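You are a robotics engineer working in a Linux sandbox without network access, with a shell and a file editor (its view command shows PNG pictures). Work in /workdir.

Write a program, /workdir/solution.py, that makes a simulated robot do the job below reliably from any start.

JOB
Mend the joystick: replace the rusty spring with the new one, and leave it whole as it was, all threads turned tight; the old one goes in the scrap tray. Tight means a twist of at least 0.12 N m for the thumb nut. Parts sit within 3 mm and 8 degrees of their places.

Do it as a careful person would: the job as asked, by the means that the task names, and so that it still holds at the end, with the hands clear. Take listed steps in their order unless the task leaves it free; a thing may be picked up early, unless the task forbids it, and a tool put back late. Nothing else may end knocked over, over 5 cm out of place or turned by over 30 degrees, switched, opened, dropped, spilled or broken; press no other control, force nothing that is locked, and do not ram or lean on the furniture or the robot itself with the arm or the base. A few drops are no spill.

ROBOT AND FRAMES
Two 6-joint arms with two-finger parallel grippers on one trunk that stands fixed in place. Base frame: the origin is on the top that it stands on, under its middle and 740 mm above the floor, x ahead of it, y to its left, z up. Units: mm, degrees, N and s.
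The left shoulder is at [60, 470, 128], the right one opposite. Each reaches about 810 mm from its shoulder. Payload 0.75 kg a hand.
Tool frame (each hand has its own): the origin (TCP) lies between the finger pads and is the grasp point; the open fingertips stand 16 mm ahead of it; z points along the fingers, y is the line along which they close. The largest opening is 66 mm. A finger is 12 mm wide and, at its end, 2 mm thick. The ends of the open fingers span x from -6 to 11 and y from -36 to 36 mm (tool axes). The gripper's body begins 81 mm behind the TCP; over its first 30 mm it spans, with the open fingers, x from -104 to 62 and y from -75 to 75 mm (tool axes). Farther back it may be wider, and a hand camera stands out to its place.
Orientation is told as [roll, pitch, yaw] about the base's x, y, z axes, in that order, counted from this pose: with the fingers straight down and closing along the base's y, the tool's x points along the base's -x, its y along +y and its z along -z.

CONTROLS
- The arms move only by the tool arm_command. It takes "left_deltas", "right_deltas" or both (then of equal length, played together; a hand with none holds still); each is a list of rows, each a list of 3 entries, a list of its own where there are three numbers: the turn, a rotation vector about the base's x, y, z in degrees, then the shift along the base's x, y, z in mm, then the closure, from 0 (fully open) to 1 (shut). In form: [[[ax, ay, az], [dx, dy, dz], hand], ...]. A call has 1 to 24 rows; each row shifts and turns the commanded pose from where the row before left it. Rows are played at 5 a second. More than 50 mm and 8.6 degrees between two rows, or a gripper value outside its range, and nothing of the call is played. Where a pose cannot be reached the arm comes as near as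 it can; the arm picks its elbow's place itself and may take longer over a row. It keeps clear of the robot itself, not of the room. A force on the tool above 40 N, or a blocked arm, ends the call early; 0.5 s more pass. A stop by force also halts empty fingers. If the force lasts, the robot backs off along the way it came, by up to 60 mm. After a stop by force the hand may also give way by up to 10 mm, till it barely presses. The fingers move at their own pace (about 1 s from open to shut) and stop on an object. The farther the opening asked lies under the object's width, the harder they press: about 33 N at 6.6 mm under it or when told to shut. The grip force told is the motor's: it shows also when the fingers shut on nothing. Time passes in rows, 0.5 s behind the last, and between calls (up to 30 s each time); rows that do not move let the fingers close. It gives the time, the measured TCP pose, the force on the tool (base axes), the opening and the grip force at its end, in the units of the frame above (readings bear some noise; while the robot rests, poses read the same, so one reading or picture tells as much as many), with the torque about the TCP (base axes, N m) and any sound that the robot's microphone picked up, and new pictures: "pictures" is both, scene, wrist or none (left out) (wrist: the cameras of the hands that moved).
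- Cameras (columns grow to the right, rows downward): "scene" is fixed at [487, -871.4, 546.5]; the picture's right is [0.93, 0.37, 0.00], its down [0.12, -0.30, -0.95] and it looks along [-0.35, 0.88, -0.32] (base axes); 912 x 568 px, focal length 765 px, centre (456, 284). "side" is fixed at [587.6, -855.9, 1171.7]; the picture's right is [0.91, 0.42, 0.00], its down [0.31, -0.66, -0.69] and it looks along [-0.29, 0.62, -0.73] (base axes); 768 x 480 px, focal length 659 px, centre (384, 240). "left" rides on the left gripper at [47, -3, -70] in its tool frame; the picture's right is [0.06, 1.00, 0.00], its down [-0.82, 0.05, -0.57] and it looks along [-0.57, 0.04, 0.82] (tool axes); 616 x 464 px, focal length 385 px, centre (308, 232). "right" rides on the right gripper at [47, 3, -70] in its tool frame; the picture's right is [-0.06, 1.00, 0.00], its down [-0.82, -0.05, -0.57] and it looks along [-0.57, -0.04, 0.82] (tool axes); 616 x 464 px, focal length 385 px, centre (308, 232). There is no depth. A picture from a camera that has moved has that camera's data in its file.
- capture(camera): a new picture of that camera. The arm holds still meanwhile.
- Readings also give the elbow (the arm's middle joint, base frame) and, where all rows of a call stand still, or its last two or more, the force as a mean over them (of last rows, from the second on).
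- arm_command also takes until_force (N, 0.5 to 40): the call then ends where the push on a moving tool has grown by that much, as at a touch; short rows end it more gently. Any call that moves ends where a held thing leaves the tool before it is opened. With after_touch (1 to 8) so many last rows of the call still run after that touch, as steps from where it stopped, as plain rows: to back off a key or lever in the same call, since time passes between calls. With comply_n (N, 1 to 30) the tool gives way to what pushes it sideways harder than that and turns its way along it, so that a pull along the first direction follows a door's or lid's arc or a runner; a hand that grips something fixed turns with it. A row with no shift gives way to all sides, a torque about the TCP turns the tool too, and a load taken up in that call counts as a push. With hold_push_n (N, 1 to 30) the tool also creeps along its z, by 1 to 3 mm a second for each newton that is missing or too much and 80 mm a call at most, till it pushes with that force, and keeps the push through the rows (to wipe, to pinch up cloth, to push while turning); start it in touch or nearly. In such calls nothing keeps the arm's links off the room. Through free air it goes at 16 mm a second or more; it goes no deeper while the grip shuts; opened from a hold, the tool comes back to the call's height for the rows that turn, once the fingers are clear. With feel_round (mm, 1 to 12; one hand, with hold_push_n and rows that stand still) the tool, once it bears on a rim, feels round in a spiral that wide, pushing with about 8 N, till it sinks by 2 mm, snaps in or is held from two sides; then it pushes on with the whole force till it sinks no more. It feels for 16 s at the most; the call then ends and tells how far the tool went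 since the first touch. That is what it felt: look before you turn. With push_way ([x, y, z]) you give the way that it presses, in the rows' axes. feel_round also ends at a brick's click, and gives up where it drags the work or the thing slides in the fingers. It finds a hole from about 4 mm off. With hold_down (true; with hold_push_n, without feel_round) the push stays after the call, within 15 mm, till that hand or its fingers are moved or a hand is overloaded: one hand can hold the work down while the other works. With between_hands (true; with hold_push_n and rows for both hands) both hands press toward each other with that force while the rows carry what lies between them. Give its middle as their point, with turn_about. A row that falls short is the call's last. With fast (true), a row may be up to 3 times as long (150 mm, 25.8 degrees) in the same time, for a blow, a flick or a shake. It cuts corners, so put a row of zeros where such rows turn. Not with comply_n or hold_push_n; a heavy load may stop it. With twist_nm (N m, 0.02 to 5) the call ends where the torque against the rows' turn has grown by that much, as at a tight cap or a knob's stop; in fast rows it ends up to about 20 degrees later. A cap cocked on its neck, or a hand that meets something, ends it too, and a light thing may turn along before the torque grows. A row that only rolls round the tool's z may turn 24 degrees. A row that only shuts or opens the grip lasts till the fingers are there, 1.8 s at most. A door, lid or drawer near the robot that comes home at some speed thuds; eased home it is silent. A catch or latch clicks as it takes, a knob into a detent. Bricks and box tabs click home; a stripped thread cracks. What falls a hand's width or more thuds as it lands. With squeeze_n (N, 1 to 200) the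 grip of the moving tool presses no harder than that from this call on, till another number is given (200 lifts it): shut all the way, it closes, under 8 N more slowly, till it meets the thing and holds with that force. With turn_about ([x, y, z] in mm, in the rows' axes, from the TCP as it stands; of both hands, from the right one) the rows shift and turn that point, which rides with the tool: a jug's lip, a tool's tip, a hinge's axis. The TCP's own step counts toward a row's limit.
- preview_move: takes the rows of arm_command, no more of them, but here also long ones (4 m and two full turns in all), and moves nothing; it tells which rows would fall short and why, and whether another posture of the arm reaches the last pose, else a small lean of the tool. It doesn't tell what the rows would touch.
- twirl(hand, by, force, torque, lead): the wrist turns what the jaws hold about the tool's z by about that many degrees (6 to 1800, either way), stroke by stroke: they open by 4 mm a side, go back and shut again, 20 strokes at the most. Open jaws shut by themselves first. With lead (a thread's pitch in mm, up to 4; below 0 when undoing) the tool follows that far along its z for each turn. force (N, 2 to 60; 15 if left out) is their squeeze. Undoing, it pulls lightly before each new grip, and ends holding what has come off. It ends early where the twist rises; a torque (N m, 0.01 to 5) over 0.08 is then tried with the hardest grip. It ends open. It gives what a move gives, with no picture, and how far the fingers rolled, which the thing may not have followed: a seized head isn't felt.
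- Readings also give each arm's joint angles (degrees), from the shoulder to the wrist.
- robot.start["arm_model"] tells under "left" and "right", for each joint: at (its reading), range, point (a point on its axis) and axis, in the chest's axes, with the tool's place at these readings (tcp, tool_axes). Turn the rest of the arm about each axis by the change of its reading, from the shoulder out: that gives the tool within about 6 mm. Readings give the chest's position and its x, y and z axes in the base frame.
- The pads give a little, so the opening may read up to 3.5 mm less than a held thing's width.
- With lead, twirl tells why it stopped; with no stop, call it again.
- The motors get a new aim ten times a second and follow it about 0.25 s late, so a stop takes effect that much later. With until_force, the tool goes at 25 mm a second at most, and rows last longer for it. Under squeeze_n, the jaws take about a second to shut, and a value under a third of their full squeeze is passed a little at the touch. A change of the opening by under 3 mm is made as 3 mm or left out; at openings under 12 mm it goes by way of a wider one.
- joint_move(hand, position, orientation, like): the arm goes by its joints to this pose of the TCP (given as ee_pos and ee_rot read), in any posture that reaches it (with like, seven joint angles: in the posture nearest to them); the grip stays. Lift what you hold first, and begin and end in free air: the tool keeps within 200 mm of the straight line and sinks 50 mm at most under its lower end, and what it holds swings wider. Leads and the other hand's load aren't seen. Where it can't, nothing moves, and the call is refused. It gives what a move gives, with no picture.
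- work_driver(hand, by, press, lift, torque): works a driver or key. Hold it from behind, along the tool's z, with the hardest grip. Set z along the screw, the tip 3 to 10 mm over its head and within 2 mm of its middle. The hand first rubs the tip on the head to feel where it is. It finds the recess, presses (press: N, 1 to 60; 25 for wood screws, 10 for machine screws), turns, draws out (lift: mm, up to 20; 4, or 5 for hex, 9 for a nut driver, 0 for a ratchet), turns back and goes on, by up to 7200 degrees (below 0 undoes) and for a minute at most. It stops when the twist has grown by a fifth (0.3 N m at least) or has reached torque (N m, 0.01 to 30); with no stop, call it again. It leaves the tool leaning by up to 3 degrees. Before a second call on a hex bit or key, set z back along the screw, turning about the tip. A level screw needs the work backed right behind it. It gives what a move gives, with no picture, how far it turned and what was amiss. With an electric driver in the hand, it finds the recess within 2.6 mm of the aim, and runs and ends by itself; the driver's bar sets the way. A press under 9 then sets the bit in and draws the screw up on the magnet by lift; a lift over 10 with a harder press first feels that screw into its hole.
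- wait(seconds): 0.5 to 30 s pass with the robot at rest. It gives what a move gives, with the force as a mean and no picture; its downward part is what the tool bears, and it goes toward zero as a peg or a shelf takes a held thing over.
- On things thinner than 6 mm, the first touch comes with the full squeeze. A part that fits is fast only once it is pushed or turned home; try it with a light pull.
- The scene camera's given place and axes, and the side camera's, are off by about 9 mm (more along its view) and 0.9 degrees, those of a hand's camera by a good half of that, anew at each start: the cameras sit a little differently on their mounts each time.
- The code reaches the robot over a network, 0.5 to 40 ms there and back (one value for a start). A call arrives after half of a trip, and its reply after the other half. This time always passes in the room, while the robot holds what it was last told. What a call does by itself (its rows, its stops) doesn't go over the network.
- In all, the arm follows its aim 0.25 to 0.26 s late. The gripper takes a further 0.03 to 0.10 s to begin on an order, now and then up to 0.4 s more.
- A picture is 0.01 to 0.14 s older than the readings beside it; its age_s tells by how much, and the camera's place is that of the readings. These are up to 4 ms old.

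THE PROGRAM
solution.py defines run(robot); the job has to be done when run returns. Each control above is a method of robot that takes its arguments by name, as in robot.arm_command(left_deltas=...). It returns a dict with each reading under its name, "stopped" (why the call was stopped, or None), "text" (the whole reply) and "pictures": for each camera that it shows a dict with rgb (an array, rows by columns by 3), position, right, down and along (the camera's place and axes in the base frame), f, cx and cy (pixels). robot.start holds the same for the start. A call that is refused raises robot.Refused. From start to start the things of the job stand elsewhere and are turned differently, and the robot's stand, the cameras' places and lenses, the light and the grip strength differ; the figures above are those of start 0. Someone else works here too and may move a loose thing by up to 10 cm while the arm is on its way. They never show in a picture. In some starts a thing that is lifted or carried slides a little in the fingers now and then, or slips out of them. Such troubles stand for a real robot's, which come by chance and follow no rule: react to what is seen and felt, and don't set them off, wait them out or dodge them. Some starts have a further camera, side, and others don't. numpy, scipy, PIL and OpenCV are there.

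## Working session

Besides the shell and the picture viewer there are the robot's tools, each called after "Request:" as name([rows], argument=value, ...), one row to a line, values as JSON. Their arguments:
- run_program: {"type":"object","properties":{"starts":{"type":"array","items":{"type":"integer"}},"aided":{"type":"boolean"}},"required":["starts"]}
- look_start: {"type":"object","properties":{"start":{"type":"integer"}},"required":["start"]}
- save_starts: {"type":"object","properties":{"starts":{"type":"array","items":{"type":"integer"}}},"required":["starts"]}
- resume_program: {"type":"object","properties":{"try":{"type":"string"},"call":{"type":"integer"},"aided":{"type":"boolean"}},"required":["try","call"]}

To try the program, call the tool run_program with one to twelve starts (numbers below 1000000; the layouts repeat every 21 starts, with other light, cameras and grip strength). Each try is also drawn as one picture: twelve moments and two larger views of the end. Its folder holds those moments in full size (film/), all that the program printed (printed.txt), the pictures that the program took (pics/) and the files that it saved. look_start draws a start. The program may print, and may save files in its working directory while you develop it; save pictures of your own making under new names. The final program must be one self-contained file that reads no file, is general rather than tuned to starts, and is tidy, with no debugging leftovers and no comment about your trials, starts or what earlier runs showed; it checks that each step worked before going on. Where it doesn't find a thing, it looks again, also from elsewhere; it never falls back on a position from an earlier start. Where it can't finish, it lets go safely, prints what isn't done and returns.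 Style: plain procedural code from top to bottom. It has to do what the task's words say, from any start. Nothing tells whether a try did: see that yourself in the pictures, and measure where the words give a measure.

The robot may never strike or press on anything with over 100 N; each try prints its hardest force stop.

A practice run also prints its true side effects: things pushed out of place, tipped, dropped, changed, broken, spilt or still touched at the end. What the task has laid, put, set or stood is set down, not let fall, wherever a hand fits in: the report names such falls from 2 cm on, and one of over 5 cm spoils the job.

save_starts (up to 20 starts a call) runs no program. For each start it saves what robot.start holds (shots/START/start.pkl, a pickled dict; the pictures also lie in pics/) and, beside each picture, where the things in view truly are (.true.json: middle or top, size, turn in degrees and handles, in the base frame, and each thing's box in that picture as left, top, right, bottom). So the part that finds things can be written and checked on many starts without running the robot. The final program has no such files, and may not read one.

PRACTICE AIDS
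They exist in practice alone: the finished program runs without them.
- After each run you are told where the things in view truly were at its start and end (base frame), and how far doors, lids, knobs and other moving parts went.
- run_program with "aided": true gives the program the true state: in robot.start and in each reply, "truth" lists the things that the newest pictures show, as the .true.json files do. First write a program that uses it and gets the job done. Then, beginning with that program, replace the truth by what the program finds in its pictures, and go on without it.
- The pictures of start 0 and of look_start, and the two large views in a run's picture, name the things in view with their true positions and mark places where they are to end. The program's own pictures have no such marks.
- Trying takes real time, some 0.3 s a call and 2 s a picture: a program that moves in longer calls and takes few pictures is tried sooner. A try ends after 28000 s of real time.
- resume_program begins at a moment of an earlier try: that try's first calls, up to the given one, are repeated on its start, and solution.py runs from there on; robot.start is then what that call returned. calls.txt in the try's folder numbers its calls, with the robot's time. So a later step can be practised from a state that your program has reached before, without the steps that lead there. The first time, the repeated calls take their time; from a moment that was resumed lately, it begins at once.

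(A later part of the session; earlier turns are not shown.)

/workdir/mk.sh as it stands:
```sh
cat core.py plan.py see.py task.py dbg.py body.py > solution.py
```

```bash
cd /workdir && cat see.py main.py dbg.py tmp/body_main.py
```

```text
# ---------------------------------------------------------------- finding things

GAZE = np.array([-0.57, 0.0, 0.82])


def match(view, shape, pose, hidden, spread, reach=0, yaws=(0,)):
    """The pose near the given one at which shape fits the picture best, and how well (0 to 1)."""
    camera = eye(view)
    maps = edge_maps(view, hidden) if reach else None
    fits = []
    for yaw in yaws:
        guess = prior = inv(camera) @ pose @ upright((0, 0, 0), yaw)
        for pixels in [reach] * (reach > 0) + [25] * (reach > 25):
            guess = slide_onto(view, maps, shape, guess, pixels)
        fits.append(track(view, shape, guess, hidden, spread, (14, 10, 7, 5, 3, 2, 2)[2 * (len(yaws) == 1):], prior))
    best, quality = max(fits, key=lambda fit: fit[1])
    DRAW(view, shape, best, hidden)
    return camera @ best, quality


def on_table(pose):
    return upright(pose[:3, 3] * [1, 1, 0], bearing_of(pose))


def colour_logs(view):
    """The picture's red, green and blue as logarithms, counted from the table's colour."""
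    return np.moveaxis(np.log(cv2.GaussianBlur(view.rgb.astype(np.float32), (0, 0), 1.2) + 12) - view.arm.table_colour, 2, 0)


def learn_table(arm, views):
    arm.table_colour = np.zeros(3)
    colours = np.concatenate([colour_logs(view)[:, finger_shade(view) == 0].T for view in views])
    green = colours @ [-0.5, 1, -0.5]
    arm.table_colour = np.median(colours[green > np.median(green)], 0)


def blue_mask(view):
    red, green, blue = colour_logs(view)
    return (blue - red > 0.22) & (blue - green > 0.24) & (blue > -0.7)


def red_mask(view):
    red, green, blue = colour_logs(view)
    return (red - green > 0.5) & (red - blue > 0.4)


def pixels_of(view, points):
    own = carry(inv(eye(view)), points)
    at = np.round(project(view.k, np.where(own[..., 2:] > 20, own, [1e4, 0, 1]))).astype(int)
    inside = (at >= 0).all(-1) & (at < view.image.shape[1::-1]).all(-1)
    return inside, at[inside][:, 1], at[inside][:, 0]


def table_mask(view):
    """Where the picture shows the bare table."""
    red, green, blue = colour_logs(view)
    bare = ((green - (red + blue) / 2 > -0.05) & (red - blue < 0.4) & (hand_shade(view) == 0)).astype(np.uint8)
    bare = cv2.erode(cv2.morphologyEx(bare, cv2.MORPH_CLOSE, np.ones((3, 3))), np.ones((5, 5)))
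    _, labels, stats, _ = cv2.connectedComponentsWithStats(bare)
    return (labels > 0) & (stats[labels, cv2.CC_STAT_AREA] > 6000)


def patches(view, mask, height):
    """The mask's patches as (area, place), were they lying at that height."""
    mask = cv2.morphologyEx(mask.astype(np.uint8), cv2.MORPH_OPEN, np.ones((3, 3)))
    _, _, stats, middles = cv2.connectedComponentsWithStats(mask)
    camera, found = eye(view), []
    for middle, area in zip(middles[1:], stats[1:, cv2.CC_STAT_AREA]):
        ray = camera[:3, :3] @ np.r_[(middle - view.k[1:]) / view.k[0], 1]
        depth = (height - camera[2, 3]) / min(ray[2], -0.01)
        if 0 < depth < 900:
            found.append((area * (depth / view.k[0]) ** 2 / -ray[2], (camera[:3, 3] + depth * ray) * [1, 1, 0]))
    return found


def best_fit(shape, hints, spread, yaws, enough):
    """Try shape at each hinted (view, place); of the fits that are good enough, near ones count for more."""
    off_centre = lambda hint: np.linalg.norm(project(hint[0].k, carry(inv(eye(hint[0])), hint[1])) - [308, 150])
    best, most = None, -np.inf
    for view, place in sorted(hints, key=off_centre)[:12]:
        pose, quality = match(view, shape, upright(place), hand_shade(view), spread, 30, yaws)
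        merit = quality - (np.linalg.norm(eye(view)[:3, 3] - place) - 450) / 800
        SAY(view.arm, 'hint v%d' % view.number, place, 'q %.2f merit %.2f' % (quality, merit), pose[:3, 3], round(bearing_of(pose)))
        if quality > enough and merit > most:
            best, most = pose, merit
        if most > 0.85:
            break
    return best


def footprints(job, skip=None):
    blocks = robot_blocks(job) + [block_around(pose, name) for name, pose in job.places.items() if name != skip]
    return [thing for thing in blocks if thing.bottom < 0]


def find_loose(job, views, name):
    """Look for a thing among the patches on the table that no other thing accounts for."""
    part = PARTS[name]
    others = footprints(job, name)
    hints = []
    for view in views:
        mask = red_mask(view) if name == 'tray' else ~table_mask(view)
        hints += [(view, place) for area, place in patches(view, mask, part.top / 2)
                  if 1.5 < area / part.radius ** 2 < 12 + 4 * part.top / part.radius
                  and min(beside(thing, place) for thing in others) > 0]
    yaws = range(-80, 81, 20) if part.keyed else (0,)
    pose = best_fit(part.shape, hints, [20, 20, 4, 1, 1, 10 if part.keyed else 0.01], yaws, 0.57)
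    if pose is not None:
        job.places[name] = on_table(pose)
    return pose is not None


def strange_patches(job, view, name):
    """Places where something of about the part's size hides table that should be in plain sight."""
    camera, (rows, columns) = eye(view), view.image.shape[:2]
    pixels = np.stack(np.meshgrid(np.arange(2, columns, 4), np.arange(2, rows, 4)), -1)
    rays = np.dstack([(pixels - view.k[1:]) / view.k[0], np.ones(pixels.shape[:2])]) @ camera[:3, :3].T
    rays = rays / np.maximum(-rays[..., 2:], 0.05)
    heights = np.arange(3, 280, 12)[:, None, None, None]
    plain = (distance(job, camera[:3, 3] + rays * (camera[2, 3] - heights), [name]) > 8).all(0)
    plain = cv2.resize(plain.astype(np.uint8), (columns, rows), interpolation=cv2.INTER_NEAREST) > 0
    hidden = shade(view, [carry(inv(camera) @ job.places['tray'], PARTS['tray'].hull)], 6, cv2.dilate(hand_shade(view), np.ones((9, 9))))
    strange = cv2.morphologyEx((plain & (hidden == 0) & ~table_mask(view)).astype(np.uint8), cv2.MORPH_OPEN, np.ones((11, 11)))
    return [place for area, place in patches(view, strange, 12) if 0.5 < area / (PARTS[name].width * PARTS[name].top) < 10]


def find_joystick(job, views):
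    hints = [(view, place) for view in views for area, place in patches(view, blue_mask(view), 212) if area > 700]
    pose = best_fit(stick_shape(job.stacked), hints, [30, 30, 20, 4, 4, 10], range(0, 360, 15), 0.55)
    if pose is not None:
        job.places['joystick'] = on_table(pose @ frame(150 * UP))
    return pose is not None


def orange_key(sightings, yaw):
    """How orange the pictures are where the base's orange key lies if the joystick is turned by yaw."""
    total = 0.0
    for view, pose in sightings:
        red, _, blue = colour_logs(view)
        key = carry(pose @ upright((0, 0, 0), yaw), slab(9, 6, 1, 39.3, 39.3, at=(-16, -56.4)))
        total += np.median(sample(red - blue, project(view.k, key)[None]))
    return total


def calibrate(job):
    """Fit each arm's mounting, joint offsets and camera so that all sightings of the joystick agree."""
    lift, start, data = frame(200 * UP), job.places['joystick'], []
    shifted = lambda x: nudged(start, np.r_[x[:2], 0, 0, 0, x[2]])
    mount = lambda arm, own: frame(arm.shoulder + [*own[13:15], 0], rot([*own[15:], 0])) @ frame(-arm.shoulder)
    doubt = np.r_[[2.5] * 6, 0.5, 0.5, 0.5, 0.4, 0.4, 0.6, 1.5, 3, 3, 0.5, 0.5]
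    arms = [arm for arm in job.arms if arm.sightings]
    for arm in arms:
        angles, reads, seen = (np.array(x) for x in zip(*[(v.angles, v.read, pose @ lift) for v, pose in arm.sightings]))
        data.append((arm, angles, inv(chain(arm.model, angles)) @ reads, seen))

    def misses(x):
        out = []
        for (arm, angles, bias, seen), own in zip(data, x[3:].reshape(len(arms), -1)):
            camera = mount(arm, own) @ chain(arm.model, angles + own[:6]) @ bias @ nudged(arm.finger_camera, own[6:12])
            expected = inv(camera) @ shifted(x) @ lift
            expected[:, 2, 3] *= 1 + own[12] / 100
            out += [(gap(seen, expected) / [0.7, 0.7, 1.5, 0.2, 0.2, 0.25]).ravel(), own / doubt]
        return np.concatenate(out)

    fit = least_squares(misses, np.r_[0, 0, 0, np.ravel([np.r_[arm.offsets, np.zeros(11)] for arm in arms])],
                        loss='soft_l1', max_nfev=25)
    job.places['joystick'] = shifted(fit.x)
    for arm, own in zip(arms, fit.x[3:].reshape(len(arms), -1)):
        arm.offsets, arm.camera, arm.mount = own[:6], nudged(arm.finger_camera, own[6:12]), mount(arm, own)
        arm.pose = true_pose(arm, arm.angles, arm.read)


def map_clutter(job):
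    """Space is empty where a picture sees the bare table through it, and so is all above an empty place."""
    filled = np.ones(GRID.shape[:3], bool)
    for view in job.views:
        index = np.nonzero(filled)
        inside, rows, columns = pixels_of(view, GRID[index])
        inside[inside] = table_mask(view)[rows, columns]
        filled[tuple(i[inside] for i in index)] = False
    ground = filled[:, :, 0]
    for thing in footprints(job):
        ground = ground & (beside(thing, GRID[:, :, 0]) > 14)
    ground = cv2.morphologyEx(ground.astype(np.uint8), cv2.MORPH_OPEN, np.ones((2, 2))) > 0
    beyond_edge = binary_dilation(filled[:, :, 0].all(1), iterations=3)
    filled[beyond_edge, :, 1:] = False
    filled &= ground[:, :, None]
    filled[[0, -1]] = filled[:, [0, -1]] = True
    job.clutter = distance_transform_edt(~filled).astype(np.float32) * CELL


def run(robot):
    job = SimpleNamespace(arms=[make_arm(robot, hand) for hand in ('left', 'right')], places={}, views=[], lost=set(),
                          stacked={name: PARTS[name].seat for name in ['old spring'] + ORDER},
                          clutter=np.zeros(GRID.shape[:3]))
    steps = [(make_room, 'new spring')]
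    steps += [(remove, name) for name in ORDER[::-1] + ['old spring']]
    steps += [(install, name) for name in ['new spring'] + ORDER]
    try:
        survey(job)
        while steps:
            persist(job, *steps[0])
            del steps[0]
        print('The joystick is mended.' if seen_whole(job) else 'All parts are put on, but the stick does not look whole.')
    except (Trouble, robot.Refused) as trouble:
        left = ['%s the %s' % (step.__name__, name) for step, name in steps if step is not make_room]
        print('Stopped: %s. Not done: %s.' % (trouble, ', '.join(left) or 'the last look'))
    for arm in job.arms:
        let_go(job, arm)

import pickle
np.set_printoptions(linewidth=200, suppress=True, precision=1)
DBG = SimpleNamespace(calls=[], n=0, pics=0, marks={}, save=True)
import sys, os
OUT = sys.stdout if os.getcwd() == '/workdir' and 'robot_link' not in sys.argv[0] else open('log.txt', 'w')
def LOG(arm, reply):
    DBG.calls.append(dict(hand=arm.hand, pose=arm.pose, aim=getattr(arm, 'aim', None), **{k: v for k, v in reply.items() if k not in ('pictures', 'arm_model', 'truth')}))
    if reply.get('stopped') or 'heard' in reply.get('text', ''):
        SAY(arm, '!!', (reply.get('stopped') or '')[:100], [l for l in reply['text'].split('\n') if l.startswith('heard')], arm.pose[:3, 3], arm.force)
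def PIC(arm, view):
    view.number = DBG.pics; DBG.pics += 1
    if DBG.save: cv2.imwrite('v%03d.jpg' % view.number, view.rgb[:, :, ::-1], [1, 92])
def DRAW(view, shape, pose, hidden):
    if not DBG.save or (sys._getframe(2).f_code.co_name in ('examine', 'evidence') and not DBG.draw): return
    pts = contours(view, [carry(pose, c) for c in shape], hidden)[1].astype(np.float32)
    DBG.marks.setdefault(view.number, []).append(pts)
def SAY(arm, *a):
    print('[%s c%d v%d t%.0f]' % (arm.hand[0], getattr(arm.robot, 'n', 0), DBG.pics - 1, arm.reply['time_s']), *a, file=OUT, flush=True)
def _examined(job, name, place, views, fits):
    best = {}
    for q, lie, pose in fits:
        k = lie.replace(LIES[lie].name, '').strip() or 'up'
        best.setdefault(k, []).append((round(float(q)), round(bearing_of(pose))))
    SAY(job.arms[0], 'examine', name, place, [v.number for v in views], {k: sorted(set(v))[::-1][:1] + [x for x in sorted(set(v))[::-1] if abs(wrap(x[1] - max(v)[1])) > 90][:1] for k, v in best.items()})
    if fits and DBG.save:
        q, lie, pose = max(fits, key=lambda f: f[0]); DBG.draw = True; evidence(views, lie, pose, 0); DBG.draw = False
        for v in views: v.image = None
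        robot = job.arms[0].robot
        for a in job.arms: a.robot = None
        keep = job.views, job.clutter; job.views = []; job.clutter = None
        pickle.dump((job, name, place, views), open('exam_%03d.pkl' % views[0].number, 'wb'))
        job.views, job.clutter = keep
        for a in job.arms: a.robot = robot
DBG.examined = _examined; DBG.draw = False
def DUMP():
    pickle.dump(DBG.calls, open('log.pkl', 'wb')); pickle.dump(DBG.marks, open('marks.pkl', 'wb'))
class Counted:
    def __init__(s, robot): s.r = robot; s.n = 0; s.start = robot.start; s.Refused = robot.Refused
    def __getattr__(s, name):
        f = getattr(s.r, name)
        def g(*a, **k):
            r = f(*a, **k); s.n += 1
            return r
        return g
def SAVE(name, job):
    robot = job.arms[0].robot
    for a in job.arms: a.robot = None
    keep = [v.image for v in job.views]
    for v in job.views: v.image = None
    pickle.dump((robot.n, DBG.pics, job), open('state_%s.pkl' % name, 'wb'))
    for v, i in zip(job.views, keep): v.image = i
    for a in job.arms: a.robot = robot
    print('CHECKPOINT', name, 'call', robot.n, file=OUT)
def LOAD(path, robot):
    robot.n, DBG.pics, job = pickle.load(open(path, 'rb'))
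    for a in job.arms: a.robot = robot
    for v in job.views: v.image = contrast(v.rgb)
    return job
import traceback
def run(robot):
    robot = Counted(robot)
    steps = [(make_room, 'new spring')] + [(remove, name) for name in ORDER[::-1] + ['old spring']] + [(install, name) for name in ['new spring'] + ORDER]
    if RESUME:
        job = LOAD(RESUME[0], robot); steps = steps[RESUME[1]:RESUME[2]]
    else:
        job = SimpleNamespace(arms=[make_arm(robot, hand) for hand in ('left', 'right')], places={}, views=[], lost=set(),
                              stacked={name: PARTS[name].seat for name in ['old spring'] + ORDER}, clutter=np.zeros(GRID.shape[:3]))
    try:
        if not RESUME:
            try: survey(job)
            finally: SAVE('survey', job)
            job.views = []
            for a in job.arms: a.sightings = []
        for step, name in steps:
            SAY(job.arms[0], '=====', step.__name__, name)
            SAVE('%s_%s' % (step.__name__, name.replace(' ', '')), job)
            persist(job, step, name)
        print('done', seen_whole(job), robot.n)
    except Exception as e:
        print('FAILED', repr(e), step.__name__ if 'step' in dir() else '', name if 'name' in dir() else '', robot.n); traceback.print_exc(file=OUT); OUT.flush()
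        SAVE('failed', job)
        for c in ('scene', 'left', 'right'): robot.capture(camera=c)
    try:
        for arm in job.arms: let_go(job, arm)
    finally:
        DUMP()
        OUT.flush()
        for l in open('log.txt'):
            if re.search('TROUBLE|SLIPPED|hunted|FAILED', l): print(re.sub(' +', ' ', l.strip())[:110])
RESUME = None
```

```bash
cd /workdir && sed -n 1,400p task.py
```

```text
# ---------------------------------------------------------------- the survey

STATIONS = np.array([(300, 420, 80), (420, 220, 80), (200, 280, 50), (20, 260, 30), (130, 80, 60), (330, 10, 30)])
ROUNDS = [((0, 0, 0), 35), ((30, -40, -25), 25), ((-20, -10, 30), 15)]
SIDES = [(35, 52), (80, 35), (110, 0), (150, -15), (180, -5), (-150, -20), (-35, 52)]


def watching(arm, point, turn, lean, height):
    """The tool's pose at that height from which the camera looks at point."""
    axes = attitude(off_shoulder(arm, point, turn), lean)
    gaze = axes @ GAZE
    return frame(point + gaze * (height - point[2]) / gaze[2], axes)


def look_around(job, shift, lean):
    views = [look(arm) for arm in job.arms for station in STATIONS + shift if travel(job, arm, overlook(arm, *station, lean))]
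    job.views += views
    return views


def measure_arms(job):
    """Look at the joystick from all sides and calibrate the arms by what is seen; tell whether that went well."""
    job.arms = nearest_first(job, 'joystick')
    for arm in job.arms:
        arm.sightings = []
    for arm in job.arms:
        for turn, lean in SIDES:
            if not travel(job, arm, watching(arm, job.places['joystick'][:3, 3] + 140 * UP, turn, lean, 345)):
                continue
            job.views.append(view := look(arm))
            count = len(arm.sightings)
            pose, quality = match(view, stick_shape(job.stacked), job.places['joystick'], finger_shade(view),
                                  [30, 30, 30, 4, 4, 4], 70 if count < 3 else 25, (-6, 0, 6) if count < 2 else (0,))
            SAY(arm, 'sight q %.2f' % quality, gap(pose @ frame(200 * UP), raised(job.places['joystick'], 200)))
            if quality > 0.55:
                arm.sightings.append((view, inv(eye(view)) @ pose))
                if orange_key(job.arms[0].sightings, 180) > orange_key(job.arms[0].sightings, 0) + 0.6:
                    job.places['joystick'] = job.places['joystick'] @ upright((0, 0, 0), 180)
                    for each in job.arms:
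                        each.sightings = [(v, seen @ upright((0, 0, 0), 180)) for v, seen in each.sightings]
                calibrate(job)
    return len(job.arms[0].sightings) >= 5 and len(job.arms[1].sightings) >= 2


def learn_cameras(job):
    """Find each hand camera's place and the table's colour in it; tell whether the fingers were made out."""
    qualities = []
    for arm in job.arms:
        views = [view for view in job.views if view.arm is arm]
        quality, arm.finger_camera = max(map(find_camera, views), key=lambda fit: fit[0])
        arm.camera = arm.finger_camera
        learn_table(arm, views)
        qualities.append(quality)
        SAY(arm, 'camera q %.2f' % quality, gap(arm.camera, arm.told_camera))
    return min(qualities) > 0.6


def survey(job):
    for shift, lean in ROUNDS:
        views = look_around(job, shift, lean)
        if learn_cameras(job) and find_joystick(job, views) and measure_arms(job):
            break
    else:
        raise Trouble('the joystick was not found')
    for arm in job.arms: SAY(arm, 'offsets', arm.offsets, 'cam', gap(arm.camera, arm.finger_camera), 'mount', gap(arm.mount @ frame(arm.shoulder), frame(arm.shoulder)), 'J', job.places['joystick'][:3, 3], round(bearing_of(job.places['joystick']), 1))
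    for name in ('tray', 'new spring'):
        if not (find_loose(job, job.views, name) or any(find_loose(job, look_around(job, *r), name) for r in ROUNDS[1:])):
            raise Trouble('the %s was not found' % name)
    map_clutter(job)


# ---------------------------------------------------------------- looking closely

ENOUGH_POINTS = 120


def likelier(view, shape, pose, hidden, spread, reach, drops=(0,)):
    """Fit shape where it should be and in wider searches; the first fit counts unless another is clearly better."""
    near = match(view, shape, pose, hidden, np.minimum(spread, [2, 2, 2, 0.5, 0.5, 2]))
    far = max((match(view, shape, raised(pose, -drop), hidden, spread, reach) for drop in drops), key=lambda fit: fit[1])
    DBG.q = [round(float(f[1]), 2) for f in (near, far)]
    return far if far[1] > near[1] + 0.07 else near


def on_shaft(job, pose):
    return np.linalg.norm((pose - job.places['joystick'])[:2, 3]) < 12


def fit_part(job, view, name, pose, spread, drops=(0,)):
    """Fit a part that is in the hand, where the rubber grip squashes, or on the shaft, which hides some of it."""
    part, top = PARTS[name], pose[2, 3] + PARTS[name].top - 4
    shaft = [slab(9, 9, 0, top, SHOULDER)] * bool(top < SHOULDER) + [lathe([(3, top), (3, STUD)])] * bool(top < STUD)
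    shaft = [carry(inv(eye(view)) @ job.places['joystick'], cloud) for cloud in shaft if on_shaft(job, pose)]
    squash = min((view.width + 1.1) / part.width, 1) if view.load == 'grip' else 1
    return likelier(view, [cloud * [squash, 1, 1] for cloud in part.shape], pose, shade(view, shaft, 5, finger_shade(view)),
                    spread, 24, drops)


def check_hold(job, view):
    """Measure how the held part lies in the fingers, which close along its own x; shiny coils don't show their depth."""
    arm, before = view.arm, view.arm.pose @ view.arm.held
    pose, quality = fit_part(job, view, arm.load, before, [0.5, 3, 3, 3, 0.3, 0.3], (0, 4, 8, -4))
    SAY(arm, 'hold', arm.load, DBG.q, gap(inv(before) @ pose, np.eye(4)))
    if arm.load == 'new spring':
        pose = pose @ frame((inv(pose) @ before)[2, 3] * UP)
    if quality > 0.35:
        arm.held = view.held = inv(arm.pose) @ pose


def stick_in_sight(job, view, camera, hidden):
    """How many points of the joystick's outline a camera there would see."""
    return len(contours(view, [carry(inv(camera) @ job.places['joystick'], c) for c in stick_shape(job.stacked)], hidden)[0])


def sight_stick(job, view, level, hidden, rise_spread=1.0):
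    """The pose of the stick's point at that level as the picture shows it; None if it is not there."""
    shape = [cloud - level * UP for cloud in stick_shape(job.stacked)]
    guess = raised(job.places['joystick'], level)
    seen = stick_in_sight(job, view, eye(view), hidden)
    if seen < ENOUGH_POINTS:
        SAY(view.arm, 'stick hidden', seen)
        return guess
    pose, quality = likelier(view, shape, guess, hidden, [5, 5, rise_spread, 0.15, 0.15, 3], 24)
    SAY(view.arm, 'stick', seen, DBG.q, gap(pose, guess))
    return pose if quality > 0.5 else None


def resight(job, view, level):
    """Correct the held part's and the joystick's places; tell whether the joystick is about where it was."""
    if view.load:
        check_hold(job, view)
    pose = sight_stick(job, view, level, hand_shade(view))
    if pose is not None:
        job.places['joystick'] = on_table(pose)
    return pose is not None


def inspect(job, arm, name):
    """Measure the topmost part on the stick; its pose in the joystick's frame, or None if it is not made out."""
    view, part = look(arm), PARTS[name]
    spread = [3, 3, 1 if part is SPRING else 5, 0.5, 0.5, 3 if part.keyed else 0.01]
    pose, quality = fit_part(job, view, name, seat_of(job, name), spread)
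    height = job.stacked.pop(name)
    stick = sight_stick(job, view, height, shade(view, [carry(inv(eye(view)) @ pose, part.hull)], 5, finger_shade(view)))
    job.stacked[name] = height
    if stick is None or quality < 0.35:
        SAY(arm, 'inspect', name, 'FAILED q %.2f' % quality)
        return None
    job.places['joystick'] = on_table(stick)
    SAY(arm, 'inspect', name, 'q %.2f' % quality, gap(frame(height * UP) @ inv(stick) @ pose, frame(part.seat * UP)))
    return frame(height * UP) @ inv(stick) @ pose


def spot(job, view, name):
    """Correct the place of a thing on the table; tell whether it is about where it was."""
    part, place = PARTS[name], job.places[name]
    if view.load:
        check_hold(job, view)
    pose, quality = likelier(view, part.shape, place, hand_shade(view), [15, 15, 2, 0.5, 0.5, 5 if part.keyed else 0.01], 40)
    SAY(view.arm, 'spot', name, DBG.q, gap(pose, place))
    if quality > 0.45:
        job.places[name] = raised(on_table(pose), place[2, 3])
    return quality > 0.45


def views_around(job, arm, point):
    """Pictures of a point from one side after another."""
    return (look(arm) for turn, lean in SIDES if travel(job, arm, watching(arm, point, turn, lean, 345)))


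def find_moved_stick(job, view):
    pose, quality = match(view, stick_shape(job.stacked), job.places['joystick'], hand_shade(view), [30, 30, 3, 1, 1, 10], 130,
                          range(-45, 46, 15))
    SAY(view.arm, 'moved stick q %.2f' % quality, gap(pose, job.places['joystick']))
    if quality > 0.55:
        job.places['joystick'] = on_table(pose)
    return quality > 0.55


def close_views(job, name, place):
    """Pictures of a place on the table from three directions, each in plain sight and as near as there is room."""
    arm = min(job.arms, key=lambda arm: np.linalg.norm(arm.shoulder - place))
    point, views = place + 12 * UP, []
    jaws(arm, 66)
    for height, lean, turn, side in product((90, 150, 220, 345), (0, 35, 65), (0, 40, -40), (0, 120, 240)):
        tool = watching(arm, point, side + turn, lean, height)
        camera = tool @ arm.camera
        fresh = len(views) < 3 and all(eye(view)[:3, 2] @ camera[:3, 2] < 0.88 for view in views)
        plain = distance(job, np.linspace(point, camera[:3, 3], 40)[4:], [name]).min() > 4
        if fresh and plain and room(job, arm, tool, loaded_balls(arm)) > 15 and travel(job, arm, tool):
            views.append(look(arm))
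    return views


def evidence(views, lie, pose, share):
    """By how many points the outline of a part that rests so at pose meets edges beyond the given share."""
    name, total = LIES[lie].name, 0.0
    features = [carry(LIES[lie].own, cloud) for cloud in PARTS[name].shape + UNDERSIDES.get(name, [])]
    for view in views:
        seen_at = inv(eye(view)) @ pose
        shape = sorted(features, key=lambda cloud: -np.linalg.norm(carry(seen_at, (cloud.min(0) + cloud.max(0)) / 2)))
        count = len(contours(view, [carry(seen_at, cloud) for cloud in shape], view.hidden)[0])
        total += match(view, shape, pose, view.hidden, [3, 3, 1.5, 0.5, 0.5, 3], 12)[1] * max(count, 30) - share * count
    return total


def examine(job, name, place):
    """Look closely whether a part is at place, and how it rests: the way that explains the most edges counts."""
    views, last, fits = close_views(job, name, place), job.places[name], []
    others = [carry(pose, PARTS[other].hull) for other, pose in job.places.items() if other in LIES and other != name]
    others += [carry(job.places['joystick'], cloud) for cloud in stick_shape(job.stacked)[1:]]
    for view in views:
        view.hidden = shade(view, [carry(inv(eye(view)), cloud) for cloud in others], 4, hand_shade(view))
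    piece = LIES[name].name
    lies = [lie for lie in LIES if LIES[lie].name == piece and (piece in job.lost or 'upside down' not in lie)]
    for lie, view in product(lies, views):
        keyed = PARTS[lie].keyed
        found = match(view, PARTS[lie].body, upright(place, bearing_of(last)), view.hidden,
                      [30, 30, 1.5, 0.5, 0.5, 10 if keyed else 0.01], 90, range(-82, 90, 15) if keyed else (0,))[0]
        for yaw in (0, 180) if keyed and piece in ONE_WAY_UP else (0,):
            pose = raised(on_table(found), place[2]) @ upright((0, 0, 0), yaw)
            fits.append((evidence(views, lie, pose, 0.51 if lie == name else 0.53), lie, pose))
    points, lie, pose = max(fits, key=lambda fit: fit[0], default=(0, name, last))
    DBG.examined(job, name, place, views, fits)
    if points < 6:
        return False
    del job.places[name]
    job.places[lie] = pose
    if lie != name:
        raise Trouble('the %s has fallen over' % piece)
    return True


def lies_over(job, name, place):
    return beside(block_around(job.places[name], name), place) < 0


def leads(job, arm, name):
    """Places where a lost part may be, the likeliest first."""
    last = job.places[name][:3, 3]
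    for view in views_around(job, arm, last + PARTS[name].top * UP):
        yield from sorted(strange_patches(job, view, name), key=lambda place: np.linalg.norm(place - last))
    yield last + 36 * UP if lies_over(job, 'joystick', last) and last[2] < 30 else last
    yield job.places['tray'][:3, 3] + 4 * UP
    for view in look_around(job, *ROUNDS[0]):
        yield from strange_patches(job, view, name)


def hunt(job, arm, name):
    """Look from several sides for a thing that is not where it was."""
    last, tried = job.places[name], []
    if name in LIES:
        for place in leads(job, arm, name):
            if all(np.linalg.norm(place - other) > 25 for other in tried):
                tried.append(place)
                if examine(job, name, place):
                    SAY(arm, 'hunted', name, gap(job.places[name], last))
                    return
    else:
        for view in views_around(job, arm, last[:3, 3] + PARTS[name].top * UP):
            if find_moved_stick(job, view) if name == 'joystick' else find_loose(job, [view], name):
                SAY(arm, 'hunted', name, gap(job.places[name], last))
                return
    raise Trouble('the %s is not to be found' % name)


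def find_on_stick(job, arm, name):
    """Look from the side whether a part is on the shaft, and how far down it has gone."""
    job.stacked.pop(name, None)
    heights = [THREAD_START] if name == 'nut' else [PARTS[name].seat] + [SHOULDER] * (name != 'cap')
    for view in islice(views_around(job, arm, job.places['joystick'][:3, 3] + heights[0] * UP), 3):
        resight(job, view, heights[0])
        for height in heights:
            place = raised(job.places['joystick'], height)
            pose, quality = fit_part(job, view, name, place, [3, 3, 3, 2, 2, 3])
            SAY(arm, 'on stick?', name, height, DBG.q, gap(pose, place))
            if quality > 0.5 and np.linalg.norm(gap(pose, place)[:3]) < 9:
                job.stacked[name] = height
                return True
    return False


def locate(job, arm, name, last):
    """Find a part that was last known to be at that pose, on the stick or on the table."""
    if not (np.linalg.norm((last - job.places['joystick'])[:2, 3]) < 20 and find_on_stick(job, arm, name)):
        job.places[name] = on_table(last)
        job.lost.add(name)
        hunt(job, arm, name)


# ---------------------------------------------------------------- taking and leaving

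def take(job, arm, name, place):
    """Count the part at place as held from now on."""
    if not PARTS[name].keyed:
        place = upright(place[:3, 3], bearing_of(arm.pose) - 90)
    arm.load, arm.held = name, inv(arm.pose) @ place
    arm.held[1, 3] = 0
    job.places.pop(name, None)
    job.stacked.pop(name, None)


def close_on(job, arm, name, place, hold):
    """Come down round a part at place and close on it; tell whether it is between the fingers."""
    miss = settle(arm, raised(place @ hold, 8), pace=8)
    if np.linalg.norm(miss[:3]) <= 4:
        miss = settle(arm, place @ hold, 1.0, 5, pace=4)
    if np.linalg.norm(miss[:3]) > 4 or not -6 < jaws(arm, 0) - width_in(name, hold) < 3:
        SAY(arm, 'FAILED closing on', name, 'width', arm.width, 'miss', miss, 'F', arm.force)
        release(arm, name)
        return False
    SAY(arm, 'closed on', name, 'width', arm.width, 'miss', miss, 'F', arm.force)
    take(job, arm, name, place)
    return True


def release(arm, name, rise=26):
    arm.load = None
    jaws(arm, opening(name))
    settle(arm, raised(arm.pose, rise), 2.5, 3, pace=7)
    command(arm, [np.zeros(6)])


def pick(job, arm, name, holds=None):
    """Take a part from the table; tell whether one of the holds served."""
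    holds = grasps(name) if holds is None else holds
    for _ in range(6):
        place = job.places[name]
        jaws(arm, opening(name))
        hold = come_over(job, arm, place, holds and table_grasps(job, arm, name, holds), 50)
        if hold is None:
            break
        if not spot(job, look(arm), name):
            hunt(job, arm, name)
        elif np.linalg.norm(gap(job.places[name], place)) < 12:
            settle(arm, raised(job.places[name] @ hold, 24), 2.0, 2, pace=10)
            if close_on(job, arm, name, job.places[name], hold):
                move(arm, raised(arm.pose, 25), pace=6, rest=2)
                check_hold(job, look(arm))
                return True
            holds = [other for other in holds if other is not hold]
    return False


def set_down(job, arm, place):
    name, tool = arm.load, place @ inv(arm.held)
    for height, pace in ((4, 9), (4, 9), (-1.5, 2.5)):
        move(arm, raised(tool, height), pace, rest=1)
        if arm.force[2] > 16:
            break
    SAY(arm, 'set down', name, gap(arm.pose @ arm.held, place), 'F', arm.force)
    job.places[name] = upright(np.r_[(arm.pose @ arm.held)[:2, 3], place[2, 3]], bearing_of(place))
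    for _ in range(5):
        command(arm, [np.r_[2.5 * UP, 0, 0, 0]])
        if arm.force[2] < 10:
            break
    release(arm, name, 50)
    if not spot(job, look(arm), name):
        hunt(job, arm, name)


def park(job, arm):
    """Stand the held part on the table where it can be taken again by a proper hold, with this arm or else the other."""
    name = arm.load
    heirs = [(each, holds[::len(holds) // 8 + 1]) for each in [arm] + job.arms if (holds := proper_holds(job, each, name))]
    spots = plan_parking(job, name, [(arm, [inv(arm.held)])] + heirs[:1])
    tool = come_over(job, arm, np.eye(4), [place @ inv(arm.held) for place in spots], 50)
    if tool is None:
        raise Trouble('there is no room on the table for the %s' % name)
    place = tool @ arm.held
    check_hold(job, look(arm))
    set_down(job, arm, place)


def scrapped(job):
    """The old spring's name among the places if it rests in the tray, whichever way up."""
    return [lie for lie, pose in job.places.items() if lie.startswith('old spring') and lies_over(job, 'tray', pose[:3, 3])]


def scrap(job, arm):
    """Stand the held part in the tray."""
    name = arm.load
    places = [upright((x, y, 4), yaw) for x in (0, -18, 18) for y in (0, -12, 12) for yaw in range(0, 360, 15)]
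    for _ in range(4):
        tray, holds = job.places['tray'], [place @ inv(arm.held) for place in places]
        holds = ranked(job, arm, name, tray, holds, 70, [], [0.3 * np.linalg.norm(place[:2, 3]) for place in places])
        hold = come_over(job, arm, tray, holds, 70)
        if hold is None:
            break
        if not spot(job, look(arm), 'tray'):
            hunt(job, arm, 'tray')
        elif np.linalg.norm(gap(job.places['tray'], tray)) < 12:
            set_down(job, arm, job.places['tray'] @ hold @ arm.held)
            break
    if not scrapped(job):
        raise Trouble('the %s could not be put in the tray' % name)
```

```bash
cd /workdir && sed -n 401,744p task.py
```

```text
# ---------------------------------------------------------------- work on the stick

def clear_view(job, arm):
    """A picture of the joystick from here, or from a little aside if the held part hides it."""
    view = look(arm)
    in_sight = lambda tool: stick_in_sight(job, view, tool @ arm.camera, hand_shade(view))
    if in_sight(arm.pose) < 1.3 * ENOUGH_POINTS:
        asides = [frame(rot((bearing_of(arm.pose) + turn) * UP) @ [far, 0, 0]) @ arm.pose for turn in range(0, 360, 45) for far in (35, 60)]
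        asides = [tool for tool in asides if room(job, arm, line(arm.pose, tool, 12), loaded_balls(arm)).min() > 10]
        if asides:
            move(arm, max(asides, key=in_sight), pace=15, rest=2)
            view = look(arm)
    return view


def come_over_stick(job, arm, name, holds=None):
    """Bring the hand over the stud as if it held the part there, and return the hold it has there."""
    for _ in range(4):
        before = job.places['joystick']
        seat = seat_of(job, name)
        hold = come_over(job, arm, seat, stick_grasps(job, arm, name, holds), ABOVE_STUD - seat[2, 3])
        if hold is None:
            break
        if not resight(job, clear_view(job, arm), STUD):
            hunt(job, arm, 'joystick')
        elif np.linalg.norm(gap(job.places['joystick'], before)) < 12:
            move(arm, raised(job.places['joystick'], ABOVE_STUD - 5) @ hold, pace=15)
            return hold
    raise Trouble('the joystick could not be reached')


def grip_on_stick(job, arm, name):
    for _ in range(3):
        jaws(arm, opening(name))
        hold = come_over_stick(job, arm, name)
        settle(arm, raised(seat_of(job, name) @ hold, 24), 2.0, 2, pace=15)
        if resight(job, look(arm), job.stacked[name]) and close_on(job, arm, name, seat_of(job, name), hold):
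            return
        move(arm, raised(job.places['joystick'], ABOVE_STUD) @ hold, pace=12)
    raise Trouble('the %s could not be gripped' % name)


def held_height(arm):
    return (arm.pose @ arm.held)[2, 3]


def draw_up(arm, height):
    """Draw the held part straight up the shaft till its underside is at that height."""
    start, low = arm.pose, held_height(arm)
    for _ in range(25):
        if held_height(arm) > height - 1.5:
            return
        miss = move(arm, raised(start, min(held_height(arm) + 25, height) - low), pace=4)
        SAY(arm, '  up', round(held_height(arm), 1), miss, 'F', arm.force)
    raise Trouble('the %s does not come off' % arm.load)


def comes_free(job, arm):
    """Lift the held part a little; tell whether it left the joystick behind, else set it back."""
    aim, low = arm.aim, held_height(arm)
    for _ in range(20):
        if held_height(arm) < low + 7 and not arm.reply['stopped']:
            move(arm, raised(arm.pose, 3), pace=1.5)
            SAY(arm, '  pull', round(held_height(arm) - low, 1), 'lead', gap(arm.aim, arm.read)[:3], 'F', arm.force)
    command(arm, [np.zeros(6)])
    view = look(arm)
    check_hold(job, view)
    stick = sight_stick(job, view, low, hand_shade(view), 6)
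    if held_height(arm) > low + 4 and (stick is None or stick[2, 3] - low < (held_height(arm) - low) / 2):
        return True
    retreat(arm, aim)
    job.stacked[arm.load], arm.load = low, None
    return False


def wrist_left(arm, way):
    """How far the wrist can still roll, anticlockwise (way 1) or clockwise (-1)."""
    return 160 + way * np.sign(arm.model['axis'][0][2]) * arm.angles[5]


def grip_nut(job, arm, way):
    """Wind the open hand back and close it on the nut."""
    roll(arm, -way * wrist_left(arm, -way), fast=True)
    command(arm, [np.zeros(6)])
    for _ in range(3):
        seen = inspect(job, arm, 'nut')
        if seen is not None:
            job.stacked['nut'] = height = float(np.clip(seen[2, 3], PARTS['nut'].seat, THREAD_START))
            tool = frame(job.places['joystick'][:3, 3] + (244.5 - 0.6 * (THREAD_START - height)) * UP, attitude(bearing_of(arm.pose)))
            miss = settle(arm, tool, 0.9, 8, pace=4)
            width = jaws(arm, 0)
            SAY(arm, 'nut grip', 'miss', miss, 'width', width, 'z', round(arm.pose[2, 3], 1))
            if abs(width - PARTS['nut'].width) < 3.5:
                return
            jaws(arm, opening('nut'))
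        move(arm, raised(arm.pose, 10), rest=2)
    raise Trouble('the nut could not be gripped')


def unscrew(job, arm):
    jaws(arm, opening('nut'))
    hold = come_over_stick(job, arm, 'nut')
    settle(arm, raised(seat_of(job, 'nut') @ hold, 5), pace=8)
    for stroke in range(16):
        grip_nut(job, arm, 1)
        roll(arm, wrist_left(arm, 1), 0.9 * (job.stacked['nut'] < THREAD_START), fast=True)
        SAY(arm, 'stroke', stroke, 'width', arm.width, 'T', arm.reply[arm.hand + '_ft_torque'], 'F', arm.force)
        if stroke >= 7 and stroke % 2:
            take(job, arm, 'nut', frame([*arm.pose[:2, 3], job.stacked['nut']]))
            if comes_free(job, arm):
                return
        jaws(arm, opening('nut'))
    raise Trouble('the nut does not come off')


def take_off(job, arm, name):
    if name == 'nut':
        unscrew(job, arm)
    else:
        grip_on_stick(job, arm, name)
        if not comes_free(job, arm):
            release(arm, name)
            raise Trouble('the %s is stuck' % name)
    draw_up(arm, STUD + 12)
    move(arm, raised(arm.pose, ABOVE_STUD - held_height(arm)), pace=8)


def lower(job, arm, goal, end):
    """Slide the held part down the shaft till its underside is at end, trying round about where it catches."""
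    catches = [] if PARTS[arm.load] is SPRING else [STUD, SHOULDER]
    probes = [(rot(turn * UP) @ [far, 0, 0], twist) for far, step in ((0, 180), (0.9, 60), (1.8, 45), (2.8, 40))
              for turn, twist in zip(range(0, 360, step), [0, 2.5, -2.5] * 3)]
    failures = 0
    while held_height(arm) > end + 0.5:
        now, aim = held_height(arm), arm.aim
        shift, twist = probes[failures]
        target = max([end - 1, now - 14] + [catch + 3 if now > catch + 5 else catch - 4.5 for catch in catches if now > catch - 3])
        if target - 3 in catches:
            settle(arm, goal(target, shift, twist), 0.9, 3, pace=5)
        elif move(arm, goal(target, shift, twist), pace=3)[2] < -1.5 and target > end:
            move(arm, goal(target, shift, twist), pace=3)
        astray = gap(arm.pose, goal(target))
        SAY(arm, '  down', round(target, 1), astray, 'F', arm.force)
        if astray[2] > 3 and PARTS[arm.load] is SPRING and held_height(arm) < SPRING.seat + 12:
            arm.held = inv(arm.pose) @ raised(arm.pose @ arm.held, SPRING.seat - held_height(arm))
            retreat(arm, aim)
            break
        if astray[2] > (2.0 if target > end else 3.8):
            caught, failures = held_height(arm), failures + 1
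            retreat(arm, aim)
            if failures == len(probes):
                raise Trouble('the %s does not go down the shaft' % arm.load)
            command(arm, [np.zeros(6)])
            (resight(job, look(arm), caught) if failures == 1 else check_hold(job, look(arm)))
            settle(arm, goal(max(held_height(arm), caught + 1.5), *probes[failures]), 0.7, 3, pace=3)
        elif target < end:
            break
        elif catches and target < STUD and target - 3 not in catches:
            off = astray[:3] * [1, 1, 0] - shift
            give = shift + off * max(1 - 1.2 / np.linalg.norm(off), 0)
            job.places['joystick'], failures = frame(give) @ job.places['joystick'], 0


def press_cap(arm, goal):
    """Push ever harder till the cap snaps home; tell whether that was heard."""
    aim, force = arm.aim, arm.force[2]
    for _ in range(24):
        move(arm, goal(held_height(arm) - 2), pace=1)
        SAY(arm, '  press', gap(arm.pose @ arm.held, goal(238) @ arm.held), 'F', arm.force)
        snapped = 'snap' in arm.reply['text']
        if snapped or arm.reply['stopped'] or arm.force[2] - force > 32:
            retreat(arm, frame(aim[:3, 3] - [0, 0, 3], aim[:3, :3]))
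            return snapped
    raise Trouble('the cap does not snap home')


def put_on(job, arm):
    """Thread the held part onto the stick and leave it at its seat."""
    name = arm.load
    part = PARTS[name]
    seat = THREAD_START if name == 'nut' else part.seat
    yaws = (0,) if part.keyed else range(0, 360, 10)
    before = inv(arm.held)
    turn = come_over_stick(job, arm, name, [upright((0, 0, 0), yaw) @ before for yaw in yaws]) @ inv(before)

    def goal(height, shift=np.zeros(3), twist=0.0):
        return frame(shift) @ job.places['joystick'] @ upright(height * UP, twist) @ turn @ inv(arm.held)

    move(arm, goal(STUD + 7), pace=8, rest=2)
    resight(job, look(arm), STUD)
    for attempt in range(8):
        if part is SPRING:
            lower(job, arm, goal, seat + 7)
            move(arm, goal(seat + 5), pace=3, rest=2)
            resight(job, look(arm), seat)
            settle(arm, goal(seat + 2), 0.6, 6, pace=3)
        lower(job, arm, goal, seat + 4 * (name == 'cap'))
        snapped = name == 'cap' and press_cap(arm, goal)
        hold = grasp(name, bearing_of(turn @ inv(arm.held)))
        job.stacked[name] = seat
        release(arm, name)
        if snapped or name == 'nut':
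            return
        seen = inspect(job, arm, name)
        if seen is None:
            locate(job, arm, name, seat_of(job, name))
            if job.stacked.get(name) == seat:
                return
            break
        if np.hypot(*seen[:2, 3]) < (1.1 + 0.15 * attempt if part is SPRING else 3) and seen[2, 3] < seat + 5:
            return
        if not close_on(job, arm, name, job.places['joystick'] @ upright([*seen[:2, 3], seat if part is SPRING else seen[2, 3]]), hold):
            break
    raise Trouble('the %s does not go onto its seat' % name)


def tighten(job, arm):
    """Turn the nut down till two strokes in a row end on the twist."""
    settle(arm, raised(arm.pose, -24), pace=8)
    stops = 0
    for stroke in range(16):
        grip_nut(job, arm, -1)
        before = arm.angles[5]
        reply = roll(arm, -(40 if stops else wrist_left(arm, -1)), -0.9 * (not stops), 4 if stops else 14, twist_nm=0.16)
        SAY(arm, 'stroke', stroke, 'turned', round(arm.angles[5] - before), 'width', arm.width, 'T', arm.reply[arm.hand + '_ft_torque'], 'F', arm.force)
        stops = stops + 1 if 'torque' in (reply['stopped'] or '') else 0
        jaws(arm, opening('nut'))
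        if stops >= 2 and job.stacked['nut'] < PARTS['nut'].seat + 3.5:
            job.stacked['nut'] = PARTS['nut'].seat
            release(arm, 'nut')
            return
    raise Trouble('the nut does not tighten')


# ---------------------------------------------------------------- the job

def clear_out(job, name):
    """Move a part that stands too cramped for its proper hold to an open place; tell whether that could be done."""
    holds = [grasp(name, bearing, lean) for lean in (-30, 0, 20, 32, LEAN) for bearing in range(0, 360, 90 if PARTS[name].keyed else 10)]
    holds = [hold for hold in holds if width_in(name, hold) < opening(name) - 9]
    for arm in job.arms:
        if pick(job, arm, name, holds):
            park(job, arm)
            return True
    return False


def make_room(job, name):
    """While the table is still empty, see to it that a part can be taken with ease later on."""
    if not any(table_grasps(job, arm, name, least=12) for arm in job.arms if stick_grasps(job, arm, name)):
        clear_out(job, name)


def fetch(job, name):
    """Pick a part up by a proper hold, and return the arm that has it."""
    for _ in range(3):
        for arm in job.arms if name in ORDER else nearest_first(job, name):
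            if pick(job, arm, name, proper_holds(job, arm, name)):
                return arm
        if not clear_out(job, name):
            break
    raise Trouble('the %s could not be picked up' % name)


def turn_over(job, lie):
    """Give a fallen part a quarter turn: take it with the hand leaning one way and set it down leaning the other."""
    arm, after = fetch(job, lie), LIES[lie].after
    arm.load, arm.held = after, arm.held @ LIES[lie].own @ inv(LIES[after].own)
    park(job, arm)
    if not examine(job, after, job.places[after][:3, 3]):
        hunt(job, arm, after)


def remove(job, name):
    arm = nearest_first(job, 'tray')[0] if name == 'old spring' else job.arms[0]
    if name in job.stacked:
        take_off(job, arm, name)
        (scrap if name == 'old spring' else park)(job, arm)
    elif name == 'old spring' and not scrapped(job):
        scrap(job, fetch(job, name))


def install(job, name):
    if name in job.stacked:
        take_off(job, arm := job.arms[0], name)
    else:
        arm = fetch(job, name)
    put_on(job, arm)
    if name == 'nut':
        tighten(job, arm)
    move(arm, raised(arm.pose, max(ABOVE_STUD + 18 - arm.pose[2, 3], 0)), pace=12)


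def free_hand(job, arm):
    """Stand what a hand still holds on the table, or find it again if it has slipped out."""
    name, last = arm.load, arm.pose @ arm.held
    if has_slipped(arm):
        SAY(arm, 'SLIPPED', name, last[:3, 3], 'width', arm.width)
        release(arm, name)
        locate(job, arm, name, last)
    else:
        if on_shaft(job, last):
            draw_up(arm, ABOVE_STUD)
        park(job, arm)


def persist(job, step, name):
    """Do a step; where it goes wrong, free the hands, stand up what has fallen and begin it afresh."""
    for tries_left in reversed(range(6)):
        try:
            for arm in job.arms:
                if arm.load:
                    free_hand(job, arm)
            while fallen := [lie for lie in LIES if lie in job.places and LIES[lie].after and lie not in scrapped(job)]:
                turn_over(job, fallen[0])
            return step(job, name)
        except Trouble as trouble:
            SAY(job.arms[0], 'TROUBLE', trouble)
            if not tries_left:
                raise


def let_go(job, arm):
    """Leave what a hand still holds on the table, or else on what lies below it, and take the hand away."""
    if arm.load and not on_shaft(job, arm.pose @ arm.held):
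        with suppress(Trouble, arm.robot.Refused):
            free_hand(job, arm)
    with suppress(Trouble, arm.robot.Refused):
        while arm.load and held_height(arm) > 1 and move(arm, raised(arm.pose, -min(held_height(arm), 10)), pace=3)[2] > -5:
            pass
    with suppress(Trouble, arm.robot.Refused):
        if arm.load:
            release(arm, arm.load)
        go_home(job, arm)


def seen_whole(job):
    """Whether the joystick's outline is that of the whole stick."""
    for view in islice(views_around(job, job.arms[0], job.places['joystick'][:3, 3] + 140 * UP), 3):
        pose, quality = likelier(view, stick_shape(job.stacked), job.places['joystick'], hand_shade(view), [5, 5, 2, 0.5, 0.5, 3], 24)
        SAY(view.arm, 'whole', DBG.q, gap(pose, job.places['joystick']))
        if quality > 0.6:
            return True
    return False
```

```bash
cd /workdir && cp tmp/body_main.py body.py && sh mk.sh && python3 lint.py solution.py; cat lint.py; cat lg.sh; df -h /workdir | tail -1; ls runs | tail -5
```

```text
unused local in PIC {'arm'}
unused top [] dup set()
import ast,builtins,sys
src=open(sys.argv[1] if len(sys.argv)>1 else '/workdir/solution.py').read(); t=ast.parse(src)
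top=set(dir(builtins)); defs=[]
for n in t.body:
    if isinstance(n,(ast.FunctionDef,ast.ClassDef)): top.add(n.name); defs.append(n.name)
    else:
        for x in ast.walk(n):
            if isinstance(x,ast.Name) and isinstance(x.ctx,ast.Store): top.add(x.id); defs.append(x.id)
            if isinstance(x,ast.alias): top.add((x.asname or x.name).split('.')[0]); defs.append((x.asname or x.name))
used={x.id for x in ast.walk(t) if isinstance(x,ast.Name) and isinstance(x.ctx,ast.Load)}
for n in t.body:
    if isinstance(n,ast.FunctionDef):
        loc={x.id for x in ast.walk(n) if isinstance(x,ast.Name) and isinstance(x.ctx,ast.Store)}|{x.arg for x in ast.walk(n) if isinstance(x,ast.arg)}
        own=loc|{x.name for x in ast.walk(n) if isinstance(x,(ast.FunctionDef,ast.ExceptHandler))}
        ld={x.id for x in ast.walk(n) if isinstance(x,ast.Name) and isinstance(x.ctx,ast.Load)}
        if ld-own-top: print('undefined in',n.name,ld-own-top)
        if loc-ld-{'_'}: print('unused local in',n.name,loc-ld-{'_'})
print('unused top',[d for d in defs if d not in used and d!='run'],'dup',{d for d in defs if defs.count(d)>1})
#!/bin/sh
# lg.sh run from-pattern [n]
sed -n "/$2/,\$p" runs/$1/log.txt | grep -v "CHECKPOINT" | sed 's/ t[0-9]*\]/]/; s/  */ /g; s/\[ /[/g; s/ \]/]/g; s/-0\. /0 /g; s/\. / /g' | cut -c1-150 | head -${3:-60}
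/dev/vda        252G  8.8G   73G  11% /
044_start60
044_start61
044_start62
044_start72
zz
```

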